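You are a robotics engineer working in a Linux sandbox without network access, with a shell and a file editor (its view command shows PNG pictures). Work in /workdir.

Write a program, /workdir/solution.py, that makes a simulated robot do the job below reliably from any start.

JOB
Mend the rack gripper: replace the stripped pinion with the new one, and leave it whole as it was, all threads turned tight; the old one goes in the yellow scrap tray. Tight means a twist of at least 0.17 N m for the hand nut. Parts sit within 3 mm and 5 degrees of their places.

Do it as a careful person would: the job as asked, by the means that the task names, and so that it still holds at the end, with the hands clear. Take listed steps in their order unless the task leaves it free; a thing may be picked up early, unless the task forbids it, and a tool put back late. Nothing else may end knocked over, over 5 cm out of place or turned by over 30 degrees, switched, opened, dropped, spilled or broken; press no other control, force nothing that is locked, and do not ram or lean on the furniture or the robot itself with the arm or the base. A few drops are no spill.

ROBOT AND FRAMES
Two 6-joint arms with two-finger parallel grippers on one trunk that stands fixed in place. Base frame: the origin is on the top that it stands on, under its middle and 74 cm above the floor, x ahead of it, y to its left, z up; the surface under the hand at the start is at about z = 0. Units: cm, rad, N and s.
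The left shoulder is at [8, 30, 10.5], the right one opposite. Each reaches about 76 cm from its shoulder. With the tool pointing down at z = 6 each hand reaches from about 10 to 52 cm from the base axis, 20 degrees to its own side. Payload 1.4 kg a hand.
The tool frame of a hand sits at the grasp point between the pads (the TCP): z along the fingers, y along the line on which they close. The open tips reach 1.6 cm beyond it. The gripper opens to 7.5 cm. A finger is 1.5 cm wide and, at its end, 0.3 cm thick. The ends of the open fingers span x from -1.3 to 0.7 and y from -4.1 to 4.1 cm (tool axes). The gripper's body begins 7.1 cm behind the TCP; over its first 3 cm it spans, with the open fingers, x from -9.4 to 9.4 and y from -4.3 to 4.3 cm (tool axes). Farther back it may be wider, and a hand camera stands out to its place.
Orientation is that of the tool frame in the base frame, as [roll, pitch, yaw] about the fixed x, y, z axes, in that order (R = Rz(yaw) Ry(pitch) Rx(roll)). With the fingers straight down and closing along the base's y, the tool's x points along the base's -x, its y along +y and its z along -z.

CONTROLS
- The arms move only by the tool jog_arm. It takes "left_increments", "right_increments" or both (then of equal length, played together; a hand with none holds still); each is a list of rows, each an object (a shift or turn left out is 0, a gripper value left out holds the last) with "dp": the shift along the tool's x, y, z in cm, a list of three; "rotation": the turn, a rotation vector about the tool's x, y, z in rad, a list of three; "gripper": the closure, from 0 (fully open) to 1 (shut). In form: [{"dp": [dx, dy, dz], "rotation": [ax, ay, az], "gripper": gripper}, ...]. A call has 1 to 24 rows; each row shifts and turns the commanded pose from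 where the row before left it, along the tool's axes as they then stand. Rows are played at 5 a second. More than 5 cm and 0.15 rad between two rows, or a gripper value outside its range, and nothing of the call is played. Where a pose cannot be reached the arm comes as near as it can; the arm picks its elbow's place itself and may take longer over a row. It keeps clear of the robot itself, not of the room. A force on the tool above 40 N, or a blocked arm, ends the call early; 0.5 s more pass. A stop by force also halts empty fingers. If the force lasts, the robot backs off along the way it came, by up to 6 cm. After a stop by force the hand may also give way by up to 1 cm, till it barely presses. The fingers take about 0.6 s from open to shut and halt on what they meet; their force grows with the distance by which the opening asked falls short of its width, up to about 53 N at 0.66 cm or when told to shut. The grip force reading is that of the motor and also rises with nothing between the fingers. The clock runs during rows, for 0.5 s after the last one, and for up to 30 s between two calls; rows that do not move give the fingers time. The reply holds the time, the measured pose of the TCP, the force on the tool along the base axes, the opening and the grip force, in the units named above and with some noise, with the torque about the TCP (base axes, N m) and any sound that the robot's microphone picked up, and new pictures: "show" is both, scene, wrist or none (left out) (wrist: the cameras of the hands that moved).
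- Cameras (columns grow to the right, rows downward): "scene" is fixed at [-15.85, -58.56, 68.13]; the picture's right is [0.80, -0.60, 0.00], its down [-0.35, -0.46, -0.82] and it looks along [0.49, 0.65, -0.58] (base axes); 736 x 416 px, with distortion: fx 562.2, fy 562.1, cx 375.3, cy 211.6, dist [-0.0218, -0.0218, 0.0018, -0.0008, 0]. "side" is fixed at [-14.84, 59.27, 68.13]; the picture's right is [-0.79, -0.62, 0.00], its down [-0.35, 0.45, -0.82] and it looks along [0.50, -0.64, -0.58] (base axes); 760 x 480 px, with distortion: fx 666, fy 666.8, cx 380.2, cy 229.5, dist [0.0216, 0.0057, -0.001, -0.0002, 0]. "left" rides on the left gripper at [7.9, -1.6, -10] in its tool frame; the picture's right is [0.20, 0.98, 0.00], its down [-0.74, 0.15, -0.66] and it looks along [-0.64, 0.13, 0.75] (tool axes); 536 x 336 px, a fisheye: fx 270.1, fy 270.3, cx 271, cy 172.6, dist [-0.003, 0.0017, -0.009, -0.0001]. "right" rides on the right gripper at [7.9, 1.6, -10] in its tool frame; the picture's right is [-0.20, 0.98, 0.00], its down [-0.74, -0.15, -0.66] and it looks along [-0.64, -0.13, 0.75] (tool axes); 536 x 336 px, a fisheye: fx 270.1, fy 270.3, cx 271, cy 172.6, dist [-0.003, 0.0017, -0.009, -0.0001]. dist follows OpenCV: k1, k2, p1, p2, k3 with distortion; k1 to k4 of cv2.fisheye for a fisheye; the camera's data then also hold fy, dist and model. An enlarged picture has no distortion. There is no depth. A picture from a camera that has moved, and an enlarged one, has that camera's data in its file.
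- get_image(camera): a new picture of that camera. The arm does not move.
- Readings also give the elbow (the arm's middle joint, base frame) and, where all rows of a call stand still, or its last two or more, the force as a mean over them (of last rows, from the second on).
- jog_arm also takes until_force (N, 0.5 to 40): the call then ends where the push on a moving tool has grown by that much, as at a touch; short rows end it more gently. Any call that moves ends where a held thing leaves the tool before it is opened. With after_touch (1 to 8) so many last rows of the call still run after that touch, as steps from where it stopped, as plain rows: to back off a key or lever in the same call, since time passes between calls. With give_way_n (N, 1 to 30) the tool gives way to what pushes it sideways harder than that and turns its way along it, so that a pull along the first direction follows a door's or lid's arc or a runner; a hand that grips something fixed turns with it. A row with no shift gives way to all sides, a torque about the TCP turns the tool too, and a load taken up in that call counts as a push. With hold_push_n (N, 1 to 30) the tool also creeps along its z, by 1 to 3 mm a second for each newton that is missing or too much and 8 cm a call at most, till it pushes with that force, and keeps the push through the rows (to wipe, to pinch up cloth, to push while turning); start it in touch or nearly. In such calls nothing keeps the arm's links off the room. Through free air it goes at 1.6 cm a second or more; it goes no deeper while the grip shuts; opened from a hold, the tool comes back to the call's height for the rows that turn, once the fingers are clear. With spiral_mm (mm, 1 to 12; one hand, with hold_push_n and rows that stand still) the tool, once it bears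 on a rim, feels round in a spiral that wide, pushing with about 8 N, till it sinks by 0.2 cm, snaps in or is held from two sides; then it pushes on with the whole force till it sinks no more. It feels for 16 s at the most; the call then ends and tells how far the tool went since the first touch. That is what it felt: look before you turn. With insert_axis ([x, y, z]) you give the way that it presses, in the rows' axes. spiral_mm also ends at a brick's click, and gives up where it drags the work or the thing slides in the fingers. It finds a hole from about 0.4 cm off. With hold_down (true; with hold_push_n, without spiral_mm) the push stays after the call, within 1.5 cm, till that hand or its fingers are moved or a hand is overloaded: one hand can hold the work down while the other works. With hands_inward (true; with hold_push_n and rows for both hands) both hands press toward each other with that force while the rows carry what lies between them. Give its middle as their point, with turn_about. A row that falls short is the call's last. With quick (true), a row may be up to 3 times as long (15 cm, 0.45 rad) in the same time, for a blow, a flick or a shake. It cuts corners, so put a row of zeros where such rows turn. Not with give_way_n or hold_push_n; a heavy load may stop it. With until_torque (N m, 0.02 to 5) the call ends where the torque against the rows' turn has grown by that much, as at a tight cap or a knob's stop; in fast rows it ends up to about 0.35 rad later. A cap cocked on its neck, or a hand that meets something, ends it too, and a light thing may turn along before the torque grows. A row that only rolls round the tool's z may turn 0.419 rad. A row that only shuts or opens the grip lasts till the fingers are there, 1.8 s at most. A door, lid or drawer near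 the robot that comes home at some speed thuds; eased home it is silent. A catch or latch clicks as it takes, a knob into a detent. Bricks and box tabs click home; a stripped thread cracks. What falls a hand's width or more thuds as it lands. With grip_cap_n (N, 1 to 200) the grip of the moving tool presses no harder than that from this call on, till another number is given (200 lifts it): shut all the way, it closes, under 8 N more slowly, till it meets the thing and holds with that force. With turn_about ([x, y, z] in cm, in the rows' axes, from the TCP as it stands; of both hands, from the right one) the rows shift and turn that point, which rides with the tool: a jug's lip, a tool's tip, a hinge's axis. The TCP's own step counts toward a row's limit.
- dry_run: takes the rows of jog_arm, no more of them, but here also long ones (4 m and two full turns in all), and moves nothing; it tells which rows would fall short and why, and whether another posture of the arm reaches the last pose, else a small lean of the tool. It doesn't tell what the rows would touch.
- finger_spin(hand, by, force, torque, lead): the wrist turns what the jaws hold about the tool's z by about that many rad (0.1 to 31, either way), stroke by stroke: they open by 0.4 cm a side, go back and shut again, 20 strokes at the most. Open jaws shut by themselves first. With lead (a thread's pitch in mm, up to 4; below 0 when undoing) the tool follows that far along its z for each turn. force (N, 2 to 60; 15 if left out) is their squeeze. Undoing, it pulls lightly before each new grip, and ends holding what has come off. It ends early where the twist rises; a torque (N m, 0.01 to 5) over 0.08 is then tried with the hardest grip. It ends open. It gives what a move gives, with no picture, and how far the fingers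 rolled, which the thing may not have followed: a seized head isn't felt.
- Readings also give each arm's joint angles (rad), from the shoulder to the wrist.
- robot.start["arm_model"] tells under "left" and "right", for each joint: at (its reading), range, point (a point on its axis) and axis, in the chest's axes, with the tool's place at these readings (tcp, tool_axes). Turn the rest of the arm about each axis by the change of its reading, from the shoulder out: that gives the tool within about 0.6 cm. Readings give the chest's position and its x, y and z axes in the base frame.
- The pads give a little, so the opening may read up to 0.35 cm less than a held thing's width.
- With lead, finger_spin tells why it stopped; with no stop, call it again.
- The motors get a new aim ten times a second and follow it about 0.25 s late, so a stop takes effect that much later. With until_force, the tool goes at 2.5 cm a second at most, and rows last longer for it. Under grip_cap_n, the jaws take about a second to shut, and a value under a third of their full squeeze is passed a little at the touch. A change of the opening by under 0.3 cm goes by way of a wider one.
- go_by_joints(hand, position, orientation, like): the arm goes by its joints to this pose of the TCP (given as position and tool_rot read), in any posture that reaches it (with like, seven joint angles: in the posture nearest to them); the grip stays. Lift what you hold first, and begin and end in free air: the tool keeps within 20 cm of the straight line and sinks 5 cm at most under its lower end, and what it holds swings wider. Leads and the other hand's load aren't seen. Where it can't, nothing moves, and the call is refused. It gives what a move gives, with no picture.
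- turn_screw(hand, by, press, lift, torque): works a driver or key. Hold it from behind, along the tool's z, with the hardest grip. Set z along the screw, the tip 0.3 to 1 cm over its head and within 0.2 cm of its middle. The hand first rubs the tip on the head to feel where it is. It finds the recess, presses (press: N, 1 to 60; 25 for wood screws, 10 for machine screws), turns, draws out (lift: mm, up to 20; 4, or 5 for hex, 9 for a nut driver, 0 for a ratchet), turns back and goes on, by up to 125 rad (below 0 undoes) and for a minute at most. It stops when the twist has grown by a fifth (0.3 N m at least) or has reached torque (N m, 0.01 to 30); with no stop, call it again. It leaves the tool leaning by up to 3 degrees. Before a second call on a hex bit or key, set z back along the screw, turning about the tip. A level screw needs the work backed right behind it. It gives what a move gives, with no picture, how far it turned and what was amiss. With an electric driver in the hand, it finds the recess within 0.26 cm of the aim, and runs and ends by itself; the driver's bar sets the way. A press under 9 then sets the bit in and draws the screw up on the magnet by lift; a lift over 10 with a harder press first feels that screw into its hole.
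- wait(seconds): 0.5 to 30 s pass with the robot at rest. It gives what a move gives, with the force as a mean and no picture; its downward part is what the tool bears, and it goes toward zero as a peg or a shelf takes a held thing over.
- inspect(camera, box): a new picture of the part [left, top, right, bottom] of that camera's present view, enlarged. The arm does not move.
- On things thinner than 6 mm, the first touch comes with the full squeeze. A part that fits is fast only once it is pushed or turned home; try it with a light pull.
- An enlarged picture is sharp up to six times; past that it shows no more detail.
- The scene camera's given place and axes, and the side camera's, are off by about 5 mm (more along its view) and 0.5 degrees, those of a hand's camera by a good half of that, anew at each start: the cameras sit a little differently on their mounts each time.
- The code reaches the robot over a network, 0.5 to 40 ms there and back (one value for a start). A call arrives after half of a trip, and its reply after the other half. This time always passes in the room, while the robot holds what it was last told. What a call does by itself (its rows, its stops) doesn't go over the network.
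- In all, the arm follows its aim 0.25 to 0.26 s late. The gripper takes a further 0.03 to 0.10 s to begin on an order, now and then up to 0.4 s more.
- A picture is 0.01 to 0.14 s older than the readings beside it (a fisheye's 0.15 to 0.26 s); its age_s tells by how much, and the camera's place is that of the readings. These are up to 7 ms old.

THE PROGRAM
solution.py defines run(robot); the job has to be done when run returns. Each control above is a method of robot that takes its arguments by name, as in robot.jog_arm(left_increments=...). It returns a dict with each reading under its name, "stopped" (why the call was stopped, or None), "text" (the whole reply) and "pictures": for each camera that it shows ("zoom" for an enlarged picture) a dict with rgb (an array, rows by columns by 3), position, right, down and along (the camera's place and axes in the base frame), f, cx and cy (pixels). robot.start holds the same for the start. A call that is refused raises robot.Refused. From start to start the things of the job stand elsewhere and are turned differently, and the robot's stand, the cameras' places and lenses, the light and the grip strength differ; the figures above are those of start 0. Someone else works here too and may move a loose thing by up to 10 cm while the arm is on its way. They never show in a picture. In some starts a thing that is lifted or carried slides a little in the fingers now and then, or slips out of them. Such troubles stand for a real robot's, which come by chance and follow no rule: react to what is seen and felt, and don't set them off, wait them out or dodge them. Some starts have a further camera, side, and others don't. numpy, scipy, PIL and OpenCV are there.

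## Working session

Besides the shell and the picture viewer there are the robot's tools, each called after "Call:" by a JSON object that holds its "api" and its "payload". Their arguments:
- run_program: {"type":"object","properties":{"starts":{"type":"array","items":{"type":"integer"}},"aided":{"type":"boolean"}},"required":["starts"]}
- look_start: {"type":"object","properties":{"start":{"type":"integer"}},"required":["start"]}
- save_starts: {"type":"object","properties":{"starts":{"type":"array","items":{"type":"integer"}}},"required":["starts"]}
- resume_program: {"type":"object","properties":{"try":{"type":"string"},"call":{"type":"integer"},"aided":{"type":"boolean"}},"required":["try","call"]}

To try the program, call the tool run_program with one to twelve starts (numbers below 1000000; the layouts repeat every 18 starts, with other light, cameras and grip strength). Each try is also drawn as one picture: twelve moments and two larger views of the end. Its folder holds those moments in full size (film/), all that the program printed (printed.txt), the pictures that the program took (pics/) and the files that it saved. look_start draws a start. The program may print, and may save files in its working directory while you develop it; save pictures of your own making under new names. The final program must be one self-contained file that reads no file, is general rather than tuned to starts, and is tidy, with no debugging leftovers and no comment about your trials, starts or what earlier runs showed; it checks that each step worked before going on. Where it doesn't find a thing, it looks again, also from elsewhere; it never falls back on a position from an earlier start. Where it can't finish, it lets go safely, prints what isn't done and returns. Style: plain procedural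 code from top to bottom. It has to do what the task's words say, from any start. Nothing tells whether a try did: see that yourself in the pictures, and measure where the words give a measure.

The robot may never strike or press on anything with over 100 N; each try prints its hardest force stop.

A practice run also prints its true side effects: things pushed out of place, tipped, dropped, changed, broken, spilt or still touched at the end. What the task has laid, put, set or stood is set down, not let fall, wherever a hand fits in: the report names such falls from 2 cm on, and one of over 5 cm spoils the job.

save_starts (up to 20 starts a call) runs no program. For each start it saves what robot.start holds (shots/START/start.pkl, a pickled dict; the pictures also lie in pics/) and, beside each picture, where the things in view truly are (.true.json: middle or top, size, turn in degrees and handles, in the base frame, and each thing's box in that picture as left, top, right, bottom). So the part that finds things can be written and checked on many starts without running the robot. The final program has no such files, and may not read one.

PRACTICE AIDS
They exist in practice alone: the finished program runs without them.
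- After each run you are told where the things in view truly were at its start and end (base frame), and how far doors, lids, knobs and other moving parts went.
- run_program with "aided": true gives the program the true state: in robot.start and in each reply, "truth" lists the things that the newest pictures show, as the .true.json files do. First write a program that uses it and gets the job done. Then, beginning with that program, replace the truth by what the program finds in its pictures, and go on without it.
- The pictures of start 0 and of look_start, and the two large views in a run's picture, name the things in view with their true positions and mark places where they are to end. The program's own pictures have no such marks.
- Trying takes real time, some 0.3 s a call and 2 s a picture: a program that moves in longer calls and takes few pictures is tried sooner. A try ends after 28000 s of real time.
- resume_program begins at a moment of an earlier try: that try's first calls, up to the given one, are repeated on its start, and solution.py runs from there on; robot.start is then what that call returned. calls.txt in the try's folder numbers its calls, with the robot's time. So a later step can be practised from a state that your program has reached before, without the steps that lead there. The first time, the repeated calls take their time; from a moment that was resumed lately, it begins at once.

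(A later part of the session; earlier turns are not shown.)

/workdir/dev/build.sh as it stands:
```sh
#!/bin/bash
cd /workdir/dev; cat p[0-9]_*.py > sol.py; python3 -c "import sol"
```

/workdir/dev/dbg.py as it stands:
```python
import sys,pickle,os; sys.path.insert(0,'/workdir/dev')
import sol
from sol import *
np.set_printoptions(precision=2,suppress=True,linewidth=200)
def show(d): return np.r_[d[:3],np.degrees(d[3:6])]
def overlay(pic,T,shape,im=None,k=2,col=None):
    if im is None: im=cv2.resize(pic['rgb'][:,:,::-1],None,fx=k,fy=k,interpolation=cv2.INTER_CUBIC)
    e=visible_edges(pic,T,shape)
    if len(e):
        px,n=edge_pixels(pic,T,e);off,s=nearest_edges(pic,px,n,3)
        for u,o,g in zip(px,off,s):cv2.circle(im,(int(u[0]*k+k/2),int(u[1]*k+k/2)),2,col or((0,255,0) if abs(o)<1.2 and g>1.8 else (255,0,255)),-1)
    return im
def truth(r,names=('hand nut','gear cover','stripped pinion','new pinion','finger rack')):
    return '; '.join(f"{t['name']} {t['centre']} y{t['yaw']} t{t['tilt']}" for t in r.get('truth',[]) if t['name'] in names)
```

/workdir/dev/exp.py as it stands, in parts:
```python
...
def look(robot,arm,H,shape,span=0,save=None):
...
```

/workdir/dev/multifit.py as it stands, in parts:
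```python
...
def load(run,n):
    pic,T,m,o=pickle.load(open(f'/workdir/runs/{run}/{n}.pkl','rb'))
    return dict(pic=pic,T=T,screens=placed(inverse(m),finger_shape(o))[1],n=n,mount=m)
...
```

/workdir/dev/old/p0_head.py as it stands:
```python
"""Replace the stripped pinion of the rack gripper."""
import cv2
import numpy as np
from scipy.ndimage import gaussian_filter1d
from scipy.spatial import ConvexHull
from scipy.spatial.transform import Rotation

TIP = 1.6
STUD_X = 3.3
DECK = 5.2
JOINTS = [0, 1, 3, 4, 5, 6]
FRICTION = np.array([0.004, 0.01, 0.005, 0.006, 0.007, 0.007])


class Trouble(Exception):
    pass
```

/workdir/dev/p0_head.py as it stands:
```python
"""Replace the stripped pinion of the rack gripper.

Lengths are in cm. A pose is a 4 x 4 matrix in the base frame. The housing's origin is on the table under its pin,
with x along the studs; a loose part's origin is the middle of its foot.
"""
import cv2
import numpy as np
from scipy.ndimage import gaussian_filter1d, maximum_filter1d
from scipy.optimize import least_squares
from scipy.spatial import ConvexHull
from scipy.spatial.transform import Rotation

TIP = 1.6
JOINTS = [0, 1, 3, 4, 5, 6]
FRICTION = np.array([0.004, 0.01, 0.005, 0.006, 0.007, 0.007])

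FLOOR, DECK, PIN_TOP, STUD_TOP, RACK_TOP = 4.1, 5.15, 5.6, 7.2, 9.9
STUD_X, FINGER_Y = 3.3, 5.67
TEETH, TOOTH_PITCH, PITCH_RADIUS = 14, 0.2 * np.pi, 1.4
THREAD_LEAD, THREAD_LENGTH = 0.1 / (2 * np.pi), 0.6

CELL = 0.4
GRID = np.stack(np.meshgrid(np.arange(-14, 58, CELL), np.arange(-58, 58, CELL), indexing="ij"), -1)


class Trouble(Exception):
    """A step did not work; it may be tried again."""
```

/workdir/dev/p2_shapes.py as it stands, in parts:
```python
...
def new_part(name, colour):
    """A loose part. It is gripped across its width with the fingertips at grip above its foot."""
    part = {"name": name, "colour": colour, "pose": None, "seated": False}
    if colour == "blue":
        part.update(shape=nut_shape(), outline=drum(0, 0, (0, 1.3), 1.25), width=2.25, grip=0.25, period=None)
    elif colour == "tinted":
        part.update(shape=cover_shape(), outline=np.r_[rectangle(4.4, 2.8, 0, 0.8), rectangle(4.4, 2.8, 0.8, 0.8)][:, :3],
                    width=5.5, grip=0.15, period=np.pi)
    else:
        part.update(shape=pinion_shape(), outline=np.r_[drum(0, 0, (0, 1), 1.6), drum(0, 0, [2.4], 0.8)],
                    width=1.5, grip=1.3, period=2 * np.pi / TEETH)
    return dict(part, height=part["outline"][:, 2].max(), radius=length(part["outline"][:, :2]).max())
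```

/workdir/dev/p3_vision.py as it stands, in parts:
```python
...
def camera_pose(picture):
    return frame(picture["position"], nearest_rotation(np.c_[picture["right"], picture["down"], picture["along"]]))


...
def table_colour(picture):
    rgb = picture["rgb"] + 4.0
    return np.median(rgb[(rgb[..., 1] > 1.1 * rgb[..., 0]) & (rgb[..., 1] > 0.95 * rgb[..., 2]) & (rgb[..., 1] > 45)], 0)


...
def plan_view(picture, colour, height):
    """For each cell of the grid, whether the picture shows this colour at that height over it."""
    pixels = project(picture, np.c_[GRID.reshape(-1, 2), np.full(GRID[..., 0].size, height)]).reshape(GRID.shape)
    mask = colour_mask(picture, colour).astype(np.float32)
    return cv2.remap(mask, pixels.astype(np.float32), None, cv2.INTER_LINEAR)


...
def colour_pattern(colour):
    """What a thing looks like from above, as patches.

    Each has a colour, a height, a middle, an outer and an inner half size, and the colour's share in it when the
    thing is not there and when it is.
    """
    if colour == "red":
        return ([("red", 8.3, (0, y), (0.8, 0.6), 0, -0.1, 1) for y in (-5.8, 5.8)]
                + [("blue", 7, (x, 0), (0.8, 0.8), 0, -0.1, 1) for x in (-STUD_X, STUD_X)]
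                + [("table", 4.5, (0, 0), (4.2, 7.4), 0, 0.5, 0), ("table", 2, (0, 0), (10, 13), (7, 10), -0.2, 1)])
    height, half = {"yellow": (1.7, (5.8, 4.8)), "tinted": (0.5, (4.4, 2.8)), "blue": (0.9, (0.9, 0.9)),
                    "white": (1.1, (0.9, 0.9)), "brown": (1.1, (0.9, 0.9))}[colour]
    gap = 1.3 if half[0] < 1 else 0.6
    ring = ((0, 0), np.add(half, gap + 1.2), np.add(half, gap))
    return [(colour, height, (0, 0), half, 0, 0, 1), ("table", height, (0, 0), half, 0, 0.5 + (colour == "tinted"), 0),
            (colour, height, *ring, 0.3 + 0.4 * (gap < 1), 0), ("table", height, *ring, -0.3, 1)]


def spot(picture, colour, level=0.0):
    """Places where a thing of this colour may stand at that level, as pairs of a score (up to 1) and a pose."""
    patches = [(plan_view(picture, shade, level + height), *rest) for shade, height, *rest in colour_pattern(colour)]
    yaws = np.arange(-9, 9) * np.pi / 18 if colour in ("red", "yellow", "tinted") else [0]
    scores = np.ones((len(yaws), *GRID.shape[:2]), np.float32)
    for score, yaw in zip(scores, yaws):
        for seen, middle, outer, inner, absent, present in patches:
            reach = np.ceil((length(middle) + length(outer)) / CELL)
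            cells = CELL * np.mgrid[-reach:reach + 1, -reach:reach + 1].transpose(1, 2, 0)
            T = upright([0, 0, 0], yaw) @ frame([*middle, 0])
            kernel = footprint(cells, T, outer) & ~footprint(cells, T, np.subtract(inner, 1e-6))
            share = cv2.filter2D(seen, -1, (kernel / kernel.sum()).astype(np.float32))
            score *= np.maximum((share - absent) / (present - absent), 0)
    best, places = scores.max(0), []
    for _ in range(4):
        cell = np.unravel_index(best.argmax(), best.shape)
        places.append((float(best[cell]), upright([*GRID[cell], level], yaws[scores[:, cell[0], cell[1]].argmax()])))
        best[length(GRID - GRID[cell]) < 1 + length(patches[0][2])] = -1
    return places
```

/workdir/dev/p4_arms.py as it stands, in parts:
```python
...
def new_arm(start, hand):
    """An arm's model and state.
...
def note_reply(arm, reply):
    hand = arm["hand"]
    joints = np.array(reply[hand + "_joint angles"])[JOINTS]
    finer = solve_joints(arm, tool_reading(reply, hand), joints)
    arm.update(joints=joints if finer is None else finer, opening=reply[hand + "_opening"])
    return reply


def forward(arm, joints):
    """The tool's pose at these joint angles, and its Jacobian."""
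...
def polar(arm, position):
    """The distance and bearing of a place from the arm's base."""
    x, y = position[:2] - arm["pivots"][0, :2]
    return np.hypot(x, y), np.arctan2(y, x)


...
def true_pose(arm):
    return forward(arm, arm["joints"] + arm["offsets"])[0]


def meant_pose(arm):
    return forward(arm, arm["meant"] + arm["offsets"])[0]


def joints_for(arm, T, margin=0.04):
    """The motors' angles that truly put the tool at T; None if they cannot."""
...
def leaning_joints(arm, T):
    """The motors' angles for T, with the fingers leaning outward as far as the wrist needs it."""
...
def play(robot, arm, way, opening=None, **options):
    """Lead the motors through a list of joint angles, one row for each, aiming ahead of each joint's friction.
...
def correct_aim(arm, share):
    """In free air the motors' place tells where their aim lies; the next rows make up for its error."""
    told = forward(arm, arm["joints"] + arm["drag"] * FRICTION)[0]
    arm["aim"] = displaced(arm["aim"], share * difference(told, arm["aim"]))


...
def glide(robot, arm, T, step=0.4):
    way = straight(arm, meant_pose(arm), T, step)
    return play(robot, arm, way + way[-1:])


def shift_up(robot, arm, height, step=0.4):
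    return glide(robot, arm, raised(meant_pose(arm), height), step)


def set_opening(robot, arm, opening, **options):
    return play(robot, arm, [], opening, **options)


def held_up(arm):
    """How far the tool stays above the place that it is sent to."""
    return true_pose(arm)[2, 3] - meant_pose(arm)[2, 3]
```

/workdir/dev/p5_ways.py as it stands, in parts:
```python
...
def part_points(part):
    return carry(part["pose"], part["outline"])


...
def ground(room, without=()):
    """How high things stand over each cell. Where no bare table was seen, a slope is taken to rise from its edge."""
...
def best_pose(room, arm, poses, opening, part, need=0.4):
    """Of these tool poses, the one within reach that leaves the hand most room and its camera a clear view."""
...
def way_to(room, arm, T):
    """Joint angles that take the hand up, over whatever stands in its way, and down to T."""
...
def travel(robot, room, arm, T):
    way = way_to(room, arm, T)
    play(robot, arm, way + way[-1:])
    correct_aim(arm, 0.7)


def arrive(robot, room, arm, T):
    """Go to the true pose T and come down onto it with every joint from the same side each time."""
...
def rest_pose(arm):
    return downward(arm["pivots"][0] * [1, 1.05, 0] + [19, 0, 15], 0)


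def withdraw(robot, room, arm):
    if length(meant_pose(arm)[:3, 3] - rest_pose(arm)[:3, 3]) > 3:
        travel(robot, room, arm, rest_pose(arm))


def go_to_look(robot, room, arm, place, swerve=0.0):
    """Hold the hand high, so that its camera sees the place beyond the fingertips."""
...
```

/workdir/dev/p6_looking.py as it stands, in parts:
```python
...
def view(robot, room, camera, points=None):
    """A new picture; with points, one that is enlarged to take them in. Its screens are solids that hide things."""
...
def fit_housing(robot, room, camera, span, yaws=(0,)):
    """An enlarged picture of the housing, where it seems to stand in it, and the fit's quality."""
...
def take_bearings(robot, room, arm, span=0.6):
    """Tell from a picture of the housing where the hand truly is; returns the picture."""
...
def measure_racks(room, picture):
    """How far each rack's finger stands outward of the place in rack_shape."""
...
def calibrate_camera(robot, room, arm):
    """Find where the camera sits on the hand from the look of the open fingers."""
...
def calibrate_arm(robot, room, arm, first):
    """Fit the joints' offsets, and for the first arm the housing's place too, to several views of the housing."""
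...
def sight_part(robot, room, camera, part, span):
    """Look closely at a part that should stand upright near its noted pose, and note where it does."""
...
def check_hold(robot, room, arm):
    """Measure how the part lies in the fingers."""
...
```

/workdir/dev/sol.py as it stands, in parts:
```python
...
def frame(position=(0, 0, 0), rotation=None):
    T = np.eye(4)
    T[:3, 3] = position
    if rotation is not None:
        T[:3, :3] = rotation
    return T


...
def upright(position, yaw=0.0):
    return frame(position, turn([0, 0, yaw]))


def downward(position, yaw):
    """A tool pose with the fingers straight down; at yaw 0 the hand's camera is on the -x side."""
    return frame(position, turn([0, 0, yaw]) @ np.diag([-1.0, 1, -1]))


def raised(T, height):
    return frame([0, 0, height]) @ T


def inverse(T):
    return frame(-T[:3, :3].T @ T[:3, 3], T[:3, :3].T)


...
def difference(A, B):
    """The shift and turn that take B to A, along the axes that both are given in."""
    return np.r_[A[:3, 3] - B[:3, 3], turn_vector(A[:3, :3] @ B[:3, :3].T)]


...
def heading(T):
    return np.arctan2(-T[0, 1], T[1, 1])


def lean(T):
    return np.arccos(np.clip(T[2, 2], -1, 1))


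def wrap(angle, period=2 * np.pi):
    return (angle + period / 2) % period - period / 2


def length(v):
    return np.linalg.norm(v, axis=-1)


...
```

```bash
cd /workdir/dev && python3 - <<'E'
s=open('p3_vision.py').read()
s=s.replace('''{"yellow": (1.7, (5.8, 4.8)), "tinted": (0.5, (4.4, 2.8)), "blue": (0.9, (0.9, 0.9)),
                    "white": (1.1, (0.9, 0.9)), "brown": (1.1, (0.9, 0.9))}[colour]''','''(0.5, (4.4, 2.8)) if colour == "tinted" else (1, (0.9, 0.9))''')
s=s.replace('("red", "yellow", "tinted")','("red", "tinted")')
s+='''def spot_tray(picture):
    """The radius and the pose of the largest yellow disc that the picture shows."""
    yellow = cv2.morphologyEx((plan_view(picture, "yellow", 1.6) > 0.5).astype(np.uint8), cv2.MORPH_CLOSE, np.ones((3, 3)))
    radii = CELL * cv2.distanceTransform(yellow, cv2.DIST_L2, 5)
    return radii.max(), upright([*GRID[radii >= radii.max() - 0.3].mean(0), 0.4])


'''
open('p3_vision.py','w').write(s)
s=open('p2_shapes.py').read()
s=s.replace('"pose": None, "seated": False}','"pose": None, "seated": False, "lost": False}')
open('p2_shapes.py','w').write(s)
s=open('p0_head.py').read()
s=s.replace('CELL = 0.4','YAWS = np.arange(TEETH) * 2 * np.pi / TEETH\nCELL = 0.4')
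open('p0_head.py','w').write(s)
E
cat > p7_finding.py <<'E'
# ---------------------------------------------------------------- finding things

def fixed_pictures(robot, room):
    return {camera: view(robot, room, camera) for camera in room["cameras"] if camera not in room["arms"]}


def pictures_from_everywhere(robot, room, near):
    """Yields cameras and their pictures: the fixed ones, then the hands' from more and more places around near."""
    yield from fixed_pictures(robot, room).items()
    for x, y in ((0, 0), (0, 14), (0, -14), (-14, 0), (8, 0), (0, 32), (0, -32), (-18, 22), (-18, -22)):
        place = np.array([near[0] + x, near[1] + y, 0])
        arm = min(room["arms"].values(), key=lambda arm: polar(arm, place)[0])
        if room["housing"] is not None:
            make_ready(robot, room, arm)
        go_to_look(robot, room, arm, place)
        yield arm["hand"], view(robot, room, arm["hand"])
        yield from fixed_pictures(robot, room).items()


def find_housing(robot, room):
    for camera, picture in pictures_from_everywhere(robot, room, (26, 0)):
        score, pose = spot(picture, "red")[0]
        if score > 0.12:
            room["housing"] = pose
            _, T, quality = fit_housing(robot, room, camera, 2, (0, -0.08, 0.08))
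            if quality > 0.4:
                room["housing"] = upright([*pose[:2, 3], 0], wrap(heading(T), np.pi))
                return
            room["housing"] = None
    raise Trouble("the gripper is nowhere to be seen")


def find_tray(robot, room):
    room["tray"] = None
    for _, picture in pictures_from_everywhere(robot, room, (26, -20)):
        radius, pose = spot_tray(picture)
        if radius > 3.2:
            room["tray"] = pose
            return
    raise Trouble("the yellow tray is nowhere to be seen")


def recognise(robot, room, camera, picture, part):
    """Try the places in this picture where the part may stand; notes its pose if one of them bears a closer look."""
    others = [other["pose"][:2, 3] for other in room["parts"]
              if other is not part and other["colour"] == part["colour"] and not other["lost"]]
    for score, pose in spot(picture, part["colour"]):
        if score > 0.25 and all(length(pose[:2, 3] - place) > 2.2 for place in others):
            trial = dict(part, pose=pose)
            if sight_part(robot, room, camera, trial, 1.2):
                part.update(pose=upright([*trial["pose"][:2, 3], 0], heading(trial["pose"])), lost=False)
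                return True
    return False


def find_part(robot, room, part):
    near = room["housing"] if part["pose"] is None else part["pose"]
    for camera, picture in pictures_from_everywhere(robot, room, near[:2, 3]):
        if recognise(robot, room, camera, picture, part):
            return
    raise Trouble(f"the {part['name']} is nowhere to be seen")


def keep_track(robot, room):
    """Note it if someone has moved the tray or a part that stands on the table."""
    for camera, picture in fixed_pictures(robot, room).items():
        radius, pose = spot_tray(picture)
        if room["tray"] is not None and radius > 4.2 and length(pose[:2, 3] - room["tray"][:2, 3]) > 3:
            room["tray"] = pose
        for part in room["parts"]:
            if part["colour"] == "white" and not part["seated"] and not part["lost"]:
                score, pose = spot(picture, "white")[0]
                if score > 0.75 and length(pose[:2, 3] - part["pose"][:2, 3]) > 3:
                    recognise(robot, room, camera, picture, part)


def make_ready(robot, room, arm):
    for other in room["arms"].values():
        if other is not arm:
            withdraw(robot, room, other)
    if not arm["calibrated"]:
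        calibrate_arm(robot, room, arm, not any(other["calibrated"] for other in room["arms"].values()))


E
cat > p8_handling.py <<'E'
# ---------------------------------------------------------------- handling parts

def grasp_for(room, arm, part, pose, need=0.4):
    """The best tool pose for taking a part that stands upright at pose; None if the arm has none."""
    yaws = (0, np.pi) if part["colour"] == "tinted" else YAWS
    grasps = [pose @ downward([0, 0, part["grip"] + TIP], yaw) for yaw in yaws]
    return best_pose(room, arm, grasps, part["width"] + 1, part, 0 if part["seated"] and pose is part["pose"] else need)


def free_spot(room, part, arms):
    """A bare place near the housing where each of the arms can set the part down and take it again."""
    H = room["housing"]
    spare = CELL * cv2.distanceTransform(((ground(room, [part]) == 0) & room["bare"]).astype(np.uint8), cv2.DIST_L2, 5)
    cells = GRID[::4, ::4][spare[::4, ::4] > part["radius"] + 2.6]
    costs = length(cells - H[:2, 3] + [5, 0])
    for arm in arms:
        radii = length(cells - arm["pivots"][0, :2])
        costs += 3 * np.maximum(radii - 34, 0) + 3 * np.maximum(19 - radii, 0)
    for cell in cells[np.argsort(costs)[:40]]:
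        pose = upright([*cell, 0], heading(H))
        if all(grasp_for(room, arm, part, pose, 1.6) is not None for arm in arms):
            return pose
    raise Trouble(f"there is no free place for the {part['name']}")


def hover_over(robot, room, arm, part, choose):
    """Bring the open fingers exactly over a part; choose gives the grasp. Returns it, or None if the part is gone."""
    set_opening(robot, arm, part["width"] + (1 if part["colour"] == "tinted" else 1.3))
    for attempt in range(5):
        grasp = choose()
        if grasp is None:
            return None
        hover = raised(grasp, part["height"] - part["grip"] + (1.6 if part["colour"] == "tinted" else 0.7))
        before = part["pose"]
        arrive(robot, room, arm, hover)
        if part["seated"]:
            take_bearings(robot, room, arm, 0.6 if attempt else 1.5)
        elif not sight_part(robot, room, arm["hand"], part, 0.5 if attempt else 2):
            part["lost"] = True
            return None
        move = part["pose"] @ inverse(before)
        if part["colour"] != "tinted":
            move = frame(part["pose"][:3, 3] - before[:3, 3])
        miss = difference(move @ hover, true_pose(arm))
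        if length(miss[:2]) < 0.1 + 0.03 * attempt and abs(miss[2]) < 0.3 and abs(miss[5]) < 0.025:
            return move @ grasp
    raise Trouble(f"the hand does not settle over the {part['name']}")


def squeeze(robot, arm, part):
    part["squeezed"] = part["width"] - 0.7
    set_opening(robot, arm, part["squeezed"])
    if abs(arm["opening"] - part["width"] - 0.05) > 0.3:
        raise Trouble(f"the fingers have no proper hold of the {part['name']}")


def note_held(arm, part):
    hold = inverse(true_pose(arm)) @ part["pose"]
    arm.update(held=part, hold=frame([0, -hold[1, 3], 0]) @ hold)
    part["seated"] = False


def pick_up(robot, room, arm, part):
    make_ready(robot, room, arm)
    grasp = hover_over(robot, room, arm, part, lambda: grasp_for(room, arm, part, part["pose"]))
    if grasp is None:
        return False
    glide(robot, arm, grasp)
    if held_up(arm) > 0.45:
        part["lost"] = not part["seated"]
        raise Trouble(f"the fingers met something on their way down to the {part['name']}")
    squeeze(robot, arm, part)
    lift = STUD_TOP + 0.7 - part["pose"][2, 3] if part["seated"] else 0.8
    note_held(arm, part)
    shift_up(robot, arm, lift)
    return True


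def let_go(robot, arm):
    part = arm["held"]
    shift_up(robot, arm, np.clip(held_up(arm) - 0.05, 0, 1))
    part["pose"], arm["held"] = true_pose(arm) @ arm["hold"], None
    set_opening(robot, arm, min(arm["opening"] + 1, 7.5))
    shift_up(robot, arm, max(part_points(part)[:, 2].max() + 0.8 + TIP - meant_pose(arm)[2, 3], 0), 0.8)


def placing_for(room, arm, goal, yaws, need=0.4):
    poses = [goal @ upright([0, 0, 0], yaw) @ inverse(arm["hold"]) for yaw in yaws]
    tool = best_pose(room, arm, poses, arm["opening"] + 1, arm["held"], need)
    if tool is None:
        raise Trouble(f"the {arm['hand']} hand cannot bring the {arm['held']['name']} to its place")
    return tool


def set_down(robot, room, arm, goal):
    """Lower the held part till it stands at goal, let it go and see that it stays."""
    part, tool = arm["held"], placing_for(room, arm, goal, YAWS)
    travel(robot, room, arm, raised(tool, 1))
    shift_up(robot, arm, -1.25, 0.3)
    for _ in range(4):
        if held_up(arm) < 0.17:
            shift_up(robot, arm, -0.25)
    let_go(robot, arm)
    part["pose"] = upright(part["pose"][:3, 3], heading(part["pose"]))
    part["lost"] = not sight_part(robot, room, arm["hand"], part, 0.8)
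    if part["lost"]:
        raise Trouble(f"the {part['name']} does not stand where it was set down")


def take(robot, room, part, arms):
    """Get the part into one of these arms, by way of the other arm and the table if need be; returns that arm."""
    for _ in range(6):
        if part["lost"]:
            find_part(robot, room, part)
        able = [arm for arm in arms + list(room["arms"].values()) if grasp_for(room, arm, part, part["pose"]) is not None]
        if not able:
            raise Trouble(f"neither hand can get at the {part['name']}")
        if any(able[0] is arm for arm in arms):
            if pick_up(robot, room, able[0], part):
                return able[0]
        else:
            halfway = free_spot(room, part, [able[0], arms[0]])
            if pick_up(robot, room, able[0], part):
                set_down(robot, room, able[0], halfway)
    raise Trouble(f"the {part['name']} cannot be picked up")


def press_home(robot, arm, tool, entries):
    """Lower the held part to the tool pose, pausing where it has entered by a little; tells whether it got there."""
    for height in entries:
        glide(robot, arm, raised(tool, height - 0.55), 0.25)
        if held_up(arm) > 0.35:
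            return False
    glide(robot, arm, raised(tool, -0.3), 0.3)
    return true_pose(arm)[2, 3] < tool[2, 3] + 0.25


def seat(robot, room, arm, goal, entries):
    """Put the held part on its pin or studs. It meets them with its foot at the heights of entries."""
    part, entries = arm["held"], np.subtract(entries, goal[2, 3])
    yaws = (0, np.pi) if part["colour"] == "tinted" else YAWS
    for nudge in ((0, 0, 0), (0, 0, 0), (0.12, 0, 0.04), (-0.12, 0, -0.04), (0, 0.12, 0), (0, -0.12, 0)):
        aimed = goal @ upright([*nudge[:2], 0], nudge[2] * (part["colour"] == "white"))
        for attempt in range(5):
            arrive(robot, room, arm, raised(placing_for(room, arm, aimed, yaws, 0), entries[0] + 0.5))
            take_bearings(robot, room, arm)
            if not check_hold(robot, room, arm):
                raise Trouble(f"the {part['name']} does not lie right in the fingers")
            tool = placing_for(room, arm, aimed, yaws, 0)
            miss = difference(raised(tool, entries[0] + 0.5), true_pose(arm))
            if length(miss[:2]) < 0.06 + 0.015 * attempt and length(miss[3:]) < 0.02 + 0.005 * attempt:
                break
        if press_home(robot, arm, tool, entries):
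            return
        glide(robot, arm, raised(tool, entries[0] + 0.7))
    raise Trouble(f"the {part['name']} does not go into its place")


# ---------------------------------------------------------------- threads

def stroke_ends(arm, place):
    """The yaws between which the hand can turn about this place in one stroke."""
    yaws = polar(arm, place)[1] + np.arange(-2.3, 2.31, 0.08)
    stops = np.flatnonzero([True] + [joints_for(arm, downward(place, yaw), 0.05) is None for yaw in yaws] + [True])
    widest = np.diff(stops).argmax()
    if stops[widest + 1] - stops[widest] < 8:
        raise Trouble(f"the {arm['hand']} hand cannot turn at the stud")
    return yaws[stops[widest]], yaws[stops[widest + 1] - 2]


def stroke(robot, arm, place, yaw, opening, step=0.36, **options):
    """Set the fingers, then turn about the upright line through the place, ending there at this yaw."""
    here = meant_pose(arm)
    first = polar(arm, place)[1] + wrap(heading(here) - polar(arm, place)[1])
    shares = np.cumsum(np.r_[0.35, np.ones(int(abs(yaw - first) / step)), 0.35])
    way = [leaning_joints(arm, downward(here[:3, 3] + share * (place - here[:3, 3]), first + share * (yaw - first)))
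           for share in shares / shares[-1]]
    return play(robot, arm, way, opening, **options)


def nut_grasp(nut):
    return nut["pose"][:3, 3] + [0, 0, nut["grip"] + TIP]


def comes_off(robot, arm):
    """Pull lightly on the nut; tells whether it follows."""
    before = true_pose(arm)[2, 3]
    shift_up(robot, arm, 0.6, 0.3)
    return true_pose(arm)[2, 3] - before > 0.25


def get_to_nut(robot, room, arm, nut):
    """Lower the open fingers around a nut on its stud; returns the ends of a stroke."""
    make_ready(robot, room, arm)
    ends = stroke_ends(arm, nut_grasp(nut) + [0, 0, 1.5])
    yaw = np.clip(heading(room["housing"]), ends[0] + 0.2, ends[1] - 0.2)
    glide(robot, arm, hover_over(robot, room, arm, nut, lambda: downward(nut_grasp(nut), yaw)), 0.5)
    if held_up(arm) > 0.45:
        raise Trouble(f"the fingers met something on their way down to the {nut['name']}")
    return ends


def unscrew(robot, room, arm, nut):
    """Turn a nut off its stud; ends holding it above the stud."""
    first, last = get_to_nut(robot, room, arm, nut)
    top = DECK + 0.8 + THREAD_LENGTH
    for _ in range(int(60 / (last - first))):
        stroke(robot, arm, nut_grasp(nut), first, nut["width"] + 1.3)
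        correct_aim(arm, 0.5)
        nut["pose"] = raised(nut["pose"], min(THREAD_LEAD * (last - first), top - nut["pose"][2, 3]))
        nut["squeezed"] = nut["width"] - 0.7
        stroke(robot, arm, nut_grasp(nut), last, nut["squeezed"])
        if arm["opening"] < nut["width"] - 0.3:
            raise Trouble(f"the fingers have no proper hold of the {nut['name']}")
        if nut["pose"][2, 3] > top - 0.05:
            hold = inverse(true_pose(arm)) @ upright([*true_pose(arm)[:2, 3], nut["pose"][2, 3]])
            if comes_off(robot, arm):
                arm.update(held=nut, hold=hold)
                nut["seated"] = False
                shift_up(robot, arm, 1)
                return
            shift_up(robot, arm, -0.6, 0.6)
    raise Trouble(f"the {nut['name']} does not come off")


E
cat > p9_job.py <<'E'
# ---------------------------------------------------------------- the job

def new_room(start):
    return {"arms": {hand: new_arm(start, hand) for hand in ("left", "right")},
            "cameras": {name: dict(picture, pose=camera_pose(picture), green=table_colour(picture))
                        for name, picture in start["pictures"].items()},
            "bare": np.zeros(GRID.shape[:2], bool), "housing": None, "racks": [0.0, 0.0], "tray": None, "parts": []}


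def survey(robot, room):
    """Calibrate the hands and find the things of the job."""
    for arm in room["arms"].values():
        calibrate_camera(robot, room, arm)
    find_housing(robot, room)
    H = room["housing"]
    room["parts"] = [dict(new_part(name, colour), pose=H @ frame([x, 0, z]), seated=True) for name, colour, x, z in (
        ("near nut", "blue", -STUD_X, DECK + 0.8), ("far nut", "blue", STUD_X, DECK + 0.8),
        ("cover", "tinted", 0, DECK), ("stripped pinion", "brown", 0, FLOOR))]
    room["parts"].append(dict(new_part("new pinion", "white"), lost=True))
    room["worker"] = arm = min(room["arms"].values(), key=lambda arm: polar(arm, H[:3, 3])[0])
    find_tray(robot, room)
    find_part(robot, room, room["parts"][4])
    make_ready(robot, room, arm)
    view(robot, room, arm["hand"])
    measure_racks(room, take_bearings(robot, room, arm))
    room["rack places"] = list(room["racks"])


def take_off(robot, room, part):
    """Take a nut or the cover off the housing and set it down on the table."""
    arm = room["worker"]
    keep_track(robot, room)
    place = free_spot(room, part, [arm])
    if part["seated"] and part["colour"] == "blue":
        unscrew(robot, room, arm, part)
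    else:
        take(robot, room, part, [arm])
    set_down(robot, room, arm, place)


def scrap(robot, room, part):
    keep_track(robot, room)
    able = [arm for arm in sorted(room["arms"].values(), key=lambda arm: polar(arm, part["pose"][:3, 3])[0])
            if grasp_for(room, arm, part, room["tray"]) is not None]
    if not able:
        raise Trouble("neither hand reaches into the tray")
    arm = take(robot, room, part, able)
    for _ in range(3):
        travel(robot, room, arm, raised(placing_for(room, arm, room["tray"], YAWS), 7))
        radius, pose = spot_tray(view(robot, room, arm["hand"]))
        if radius < 1.5:
            break
        room["tray"] = pose
        if radius > 3.4:
            return set_down(robot, room, arm, pose)
    room["tray"] = None
    raise Trouble("the tray is not where it was")


def fit_pinion(robot, room, part):
    arm = take(robot, room, part, [room["worker"]])
    goal = room["housing"] @ upright([0, 0, FLOOR], np.mean(room["racks"]) / PITCH_RADIUS)
    seat(robot, room, arm, goal, (PIN_TOP, DECK))
    let_go(robot, arm)
    part.update(pose=goal, seated=True)


def fit_cover(robot, room, part):
    arm = take(robot, room, part, [room["worker"]])
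    goal = room["housing"] @ frame([0, 0, DECK])
    seat(robot, room, arm, goal, (STUD_TOP, FLOOR + 2.4))
    let_go(robot, arm)
    part.update(pose=goal, seated=True)


def start_nut(robot, room, nut, x):
    arm = take(robot, room, nut, [room["worker"]])
    goal = room["housing"] @ frame([x, 0, DECK + 0.8 + THREAD_LENGTH])
    seat(robot, room, arm, goal, [STUD_TOP])
    let_go(robot, arm)
    nut.update(pose=goal, seated=True)
E
cat > log.py <<'E'
"""Development logging wrapped round sol's functions."""
from dbg import *
import time,traceback
LOG=open('log.txt','w');T0=time.time();STATE={'n':0,'calls':0,'clock':0,'truth':[]}
def say(*a):
    print('%3d %5.0f'%(STATE['calls'],STATE['clock']),*a,file=LOG,flush=True)
class Spy:
    def __init__(s,robot,first=0):s.robot=robot;s.start=robot.start;s.Refused=robot.Refused;STATE['calls']=first
    def __getattr__(s,name):
        def f(**k):
            r=getattr(s.robot,name)(**k);STATE['calls']+=1
            STATE['clock']=r.get('clock',STATE['clock']);STATE['reply']=r if 'left_force' in r else STATE.get('reply')
            if r.get('truth'):STATE['truth']=r['truth']
            if r.get('stopped'):say('STOPPED',r['stopped'])
            for l in r['text'].split('\n'):
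                if 'sound' in l or 'hear' in l or 'short' in l:say('TEXT',l)
            return r
        return f
def tr(name=None):
    return '; '.join(f"{t['centre']} y{t['yaw']:.0f} t{t['tilt']}" for t in STATE['truth'] if name in t['name'] and 'centre' in t)
def P(T):return '-' if T is None else f'{T[:3,3]} y{np.degrees(heading(T)):.1f} t{np.degrees(min(lean(T),np.pi-lean(T))):.1f}'
def key(part):return {'blue':'hand nut','tinted':'gear cover','brown':'stripped','white':'new pinion'}[part['colour']]
def wrapf(name,after=None,before=None):
    f=getattr(sol,name)
    def g(*a,**k):
        b=before(*a,**k) if before else None
        r=f(*a,**k)
        if after:after(r,b,*a,**k)
        return r
    setattr(sol,name,g)
def fs(r,b,picture,guesses,shape,*a,**k):
    STATE['q']=r[1];n=STATE['calls']
    cv2.imwrite('f%03d.jpg'%n,overlay(picture,r[0],shape,k=1),[1,88]);STATE['pic']=picture
    pickle.dump((dict(picture,tones=None),guesses,r),open('f%03d.pkl'%n,'wb'))
def force(arm):
    r=STATE['reply'];h=arm['hand'];return f"F{r[h+'_force']} Mz{r[h+'_moment'][2]} o{r[h+'_opening']} g{r[h+'_grasp_force']}"
def err(arm):return show(difference(true_pose(arm),meant_pose(arm)))
wrapf('find_shape',fs)
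wrapf('take_bearings',lambda r,b,robot,room,arm,*a:say('  bearings q%.2f'%STATE['q'],show(difference(true_pose(arm),b)),'err',err(arm)),lambda robot,room,arm,*a:true_pose(arm))
wrapf('calibrate_camera',lambda r,b,robot,room,arm:say('mount q%.2f'%STATE['q'],show(difference(arm['mount'],b))),lambda robot,room,arm:arm['mount'])
wrapf('calibrate_arm',lambda r,b,robot,room,arm,f:say('calibrated',arm['hand'],'q%.2f'%STATE['q'],P(room['housing']),tr('housing'),arm['offsets']*1000))
wrapf('find_housing',lambda r,b,robot,room:say('housing q%.2f'%STATE['q'],P(room['housing'])))
wrapf('find_tray',lambda r,b,robot,room:say('tray',P(room['tray']),tr('tray')))
wrapf('sight_part',lambda r,b,robot,room,c,part,span:say('  sight',c,part['name'],r,'q%.2f'%STATE['q'],P(part['pose']),'true',tr(key(part))))
wrapf('check_hold',lambda r,b,robot,room,arm:say('  hold',r,'q%.2f'%STATE['q'],show(difference(arm['hold'],b)),P(true_pose(arm)@arm['hold']),'true',tr(key(arm['held']))),lambda robot,room,arm:arm['hold'])
wrapf('measure_racks',lambda r,b,room,p:say('racks',np.array(room['racks']),tr('finger rack')))
wrapf('free_spot',lambda r,b,room,part,arms:say('spot',part['name'],P(r)))
wrapf('glide',lambda r,b,robot,arm,T,*a:say('    glide',arm['hand'],P(T),'err',err(arm),force(arm)))
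wrapf('travel',lambda r,b,robot,room,arm,T:say('    travel',arm['hand'],P(T),'err',err(arm)))
wrapf('arrive',lambda r,b,robot,room,arm,T:say('    arrive',arm['hand'],P(T),'err',err(arm)))
wrapf('stroke',lambda r,b,robot,arm,*a,**k:say('    stroke err',err(arm),force(arm),tr('hand nut')))
wrapf('press_home',lambda r,b,*a:say('  press_home',r,tr('pinion'),tr('cover'),tr('rack')))
wrapf('spot_tray',lambda r,b,p:say('  tray spot %.1f'%r[0],P(r[1])))
def keep(room,name):
    pickle.dump(room,open('room%d.pkl'%STATE['calls'],'wb'));say('=====',name,'real %.0f'%(time.time()-T0));print(name,STATE['calls'],STATE['clock'],'real %.0f'%(time.time()-T0))
def restore(robot,run,call):
    room=pickle.load(open(f'/workdir/runs/{run}/room{call}.pkl','rb'))
    for arm in room['arms'].values():note_reply(arm,robot.start) if 'left_position' in robot.start else None
    return Spy(robot,call),room
E
bash build.sh; cat > ../solution.py <<'E'
import sys; sys.path.insert(0,'/workdir/dev')
from log import *
def run(robot):
    robot=Spy(robot);room=sol.new_room(robot.start)
    try:
        sol.survey(robot,room);keep(room,'survey')
        near,far,cover,old,new=room['parts']
        for p in(near,far,cover):sol.take_off(robot,room,p);keep(room,p['name'])
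        sol.scrap(robot,room,old);keep(room,'scrap')
        sol.fit_pinion(robot,room,new);keep(room,'pinion')
        sol.fit_cover(robot,room,cover);keep(room,'cover')
        sol.start_nut(robot,room,near,-3.3);keep(room,'nut')
    except Exception:
        keep(room,'error');traceback.print_exc(file=sys.stdout)
E
cat > fake.py <<'E'
"""A kinematic stand-in for the robot, for trying the planning code without pictures."""
from dbg import *
import json,time
def truth_of(s):
    T={}
    for c in('scene','side','left','right'):
        for t in json.load(open(f'/workdir/shots/{s}/pics/000_{c}.true.json'))['things']:T[t['name']]=t
    return T
def room_of(s):
    st=pickle.load(open(f'/workdir/shots/{s}/start.pkl','rb'));T=truth_of(s);room=new_room(st)
    for c in('scene','side'):room['bare']|=cv2.erode(plan_view(room['cameras'][c],'table',0),np.ones((3,3),np.uint8))>.9
    H=room['housing']=upright(T['gripper housing']['centre'][:2]+[0]);room['tray']=upright(T['scrap tray']['centre'][:2]+[.4])
    room["parts"] = [dict(new_part(name, colour), pose=H @ frame([x, 0, z]), seated=True) for name, colour, x, z in (
        ("near nut", "blue", -STUD_X, DECK + 0.8), ("far nut", "blue", STUD_X, DECK + 0.8),("cover", "tinted", 0, DECK), ("stripped pinion", "brown", 0, FLOOR))]
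    room['parts'].append(dict(new_part('new pinion','white'),pose=upright(T['new pinion']['centre'][:2]+[0])))
    room["worker"] = min(room["arms"].values(), key=lambda arm: polar(arm, H[:3, 3])[0])
    for arm in room['arms'].values():arm['meant']=arm['joints']=leaning_joints(arm,rest_pose(arm));arm['opening']=3.5
    return room
if __name__=='__main__':
  ims=[]
  for s in range(18):
    room=room_of(s);arm=room['worker'];t0=time.time();out=f"{s} {arm['hand']} "
    try:
        for p in room['parts'][:3]:
            if p['colour']=='blue':out+='%.1f '%np.diff(stroke_ends(arm,nut_grasp(p)+[0,0,1.5]))[0]
            else:out+='G%s '%(grasp_for(room,arm,p,p['pose']) is not None)
            p['pose']=free_spot(room,p,[arm]);p['seated']=False;out+=str(p['pose'][:2,3].round())
        old,new=room['parts'][3:]
        for n,p,pose in(('old',old,old['pose']),('tray',old,room['tray']),('new',new,new['pose'])):
            out+=f' {n}:'+''.join(a['hand'][0] for a in room['arms'].values() if grasp_for(room,a,p,pose) is not None)
        g=grasp_for(room,arm,new,new['pose'])
        if g is not None:w=way_to(room,arm,raised(g,2.5));out+=' rows %d top %.1f'%(len(w),max(forward(arm,j)[0][2,3] for j in w))
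    except Trouble as e:out+=' '+str(e)
    print(out,'%.1fs'%(time.time()-t0))
    ims.append(cv2.applyColorMap(np.clip(np.sqrt(ground(room))*60,0,255).astype('u1')[::-1,::-1],cv2.COLORMAP_TURBO))
  cv2.imwrite('../v/a.png',np.vstack([np.hstack(ims[i:i+6]) for i in(0,6,12)]))
E
python3 fake.py
```

```text
0 left 4.2 [20.  3.]4.2 [20.  9.]GTrue [15. -5.] old:lr tray:r new:l rows 15 top 13.1 0.7s
1 right 4.2 [13. -5.]4.2 [13.  1.]GTrue [  8. -13.] old:lr tray:r new:lr rows 29 top 13.1 0.6s
2 left 4.2 [20.  3.]4.2 [16.  8.]GTrue [29. 22.] old:lr tray:lr new:l rows 16 top 13.1 0.6s
3 left 4.2 [13. -0.]4.2 [13.  6.]GTrue [21. 17.] old:lr tray:r new:l rows 29 top 13.1 0.6s
4 left 4.2 [18.  4.]4.2 [18. 11.]GTrue [ 8. 11.] old:lr tray:r new:l rows 17 top 13.1 0.6s
5 right 4.2 [13. -5.]4.2 [13.  1.]GTrue [  7. -12.] old:lr tray:r new:lr rows 42 top 13.7 0.6s
6 left 4.2 [20. 12.]4.2 [20. 19.]GTrue [12.  8.] old:l tray:lr new:l rows 10 top 13.1 0.6s
7 left 4.2 [20.  3.]4.2 [20.  9.]GTrue [10. 11.] old:lr tray:r new:l rows 16 top 13.1 0.5s
8 left 4.2 [18.  4.]4.2 [18. 11.]GTrue [ 8. 11.] old:lr tray:r new:l rows 14 top 13.1 0.6s
9 right 4.2 [ 18. -15.]4.2 [18. -8.]GTrue [  8. -12.] old:r tray:r new:lr rows 28 top 13.7 0.5s
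10 left 4.2 [18.  4.]4.2 [18. 11.]GTrue [ 8. 11.] old:lr tray:r new:l rows 16 top 13.1 0.5s
11 left 4.2 [18. 11.]4.2 [18.  4.]GTrue [ 8. 11.] old:lr tray:r new:lr rows 32 top 13.3 0.4s
12 left 4.2 [20.  3.]4.2 [20.  9.]GTrue [23. 22.] old:lr tray:lr new:l rows 21 top 13.1 0.5s
13 left 4.2 [18.  4.]4.2 [18. 11.]GTrue [ 8. 11.] old:lr tray:lr new:l rows 14 top 13.1 0.5s
14 left 4.2 [18. 14.]4.2 [18.  6.]GTrue [26. 27.] old:lr tray:lr new:lr rows 23 top 13.4 0.4s
15 left 4.2 [13. 12.]4.2 [10. -2.]GTrue [-4. 14.] old:lr tray:lr new:lr rows 28 top 13.6 0.4s
16 right 4.2 [18. -5.]4.2 [18.  1.]GTrue [ 13. -13.] old:lr tray:r new:l 0.5s
17 left 4.2 [13. 11.]4.2 [8. 8.]GTrue [24. 35.] old:lr tray:lr new:lr rows 30 top 13.7 0.4s
```

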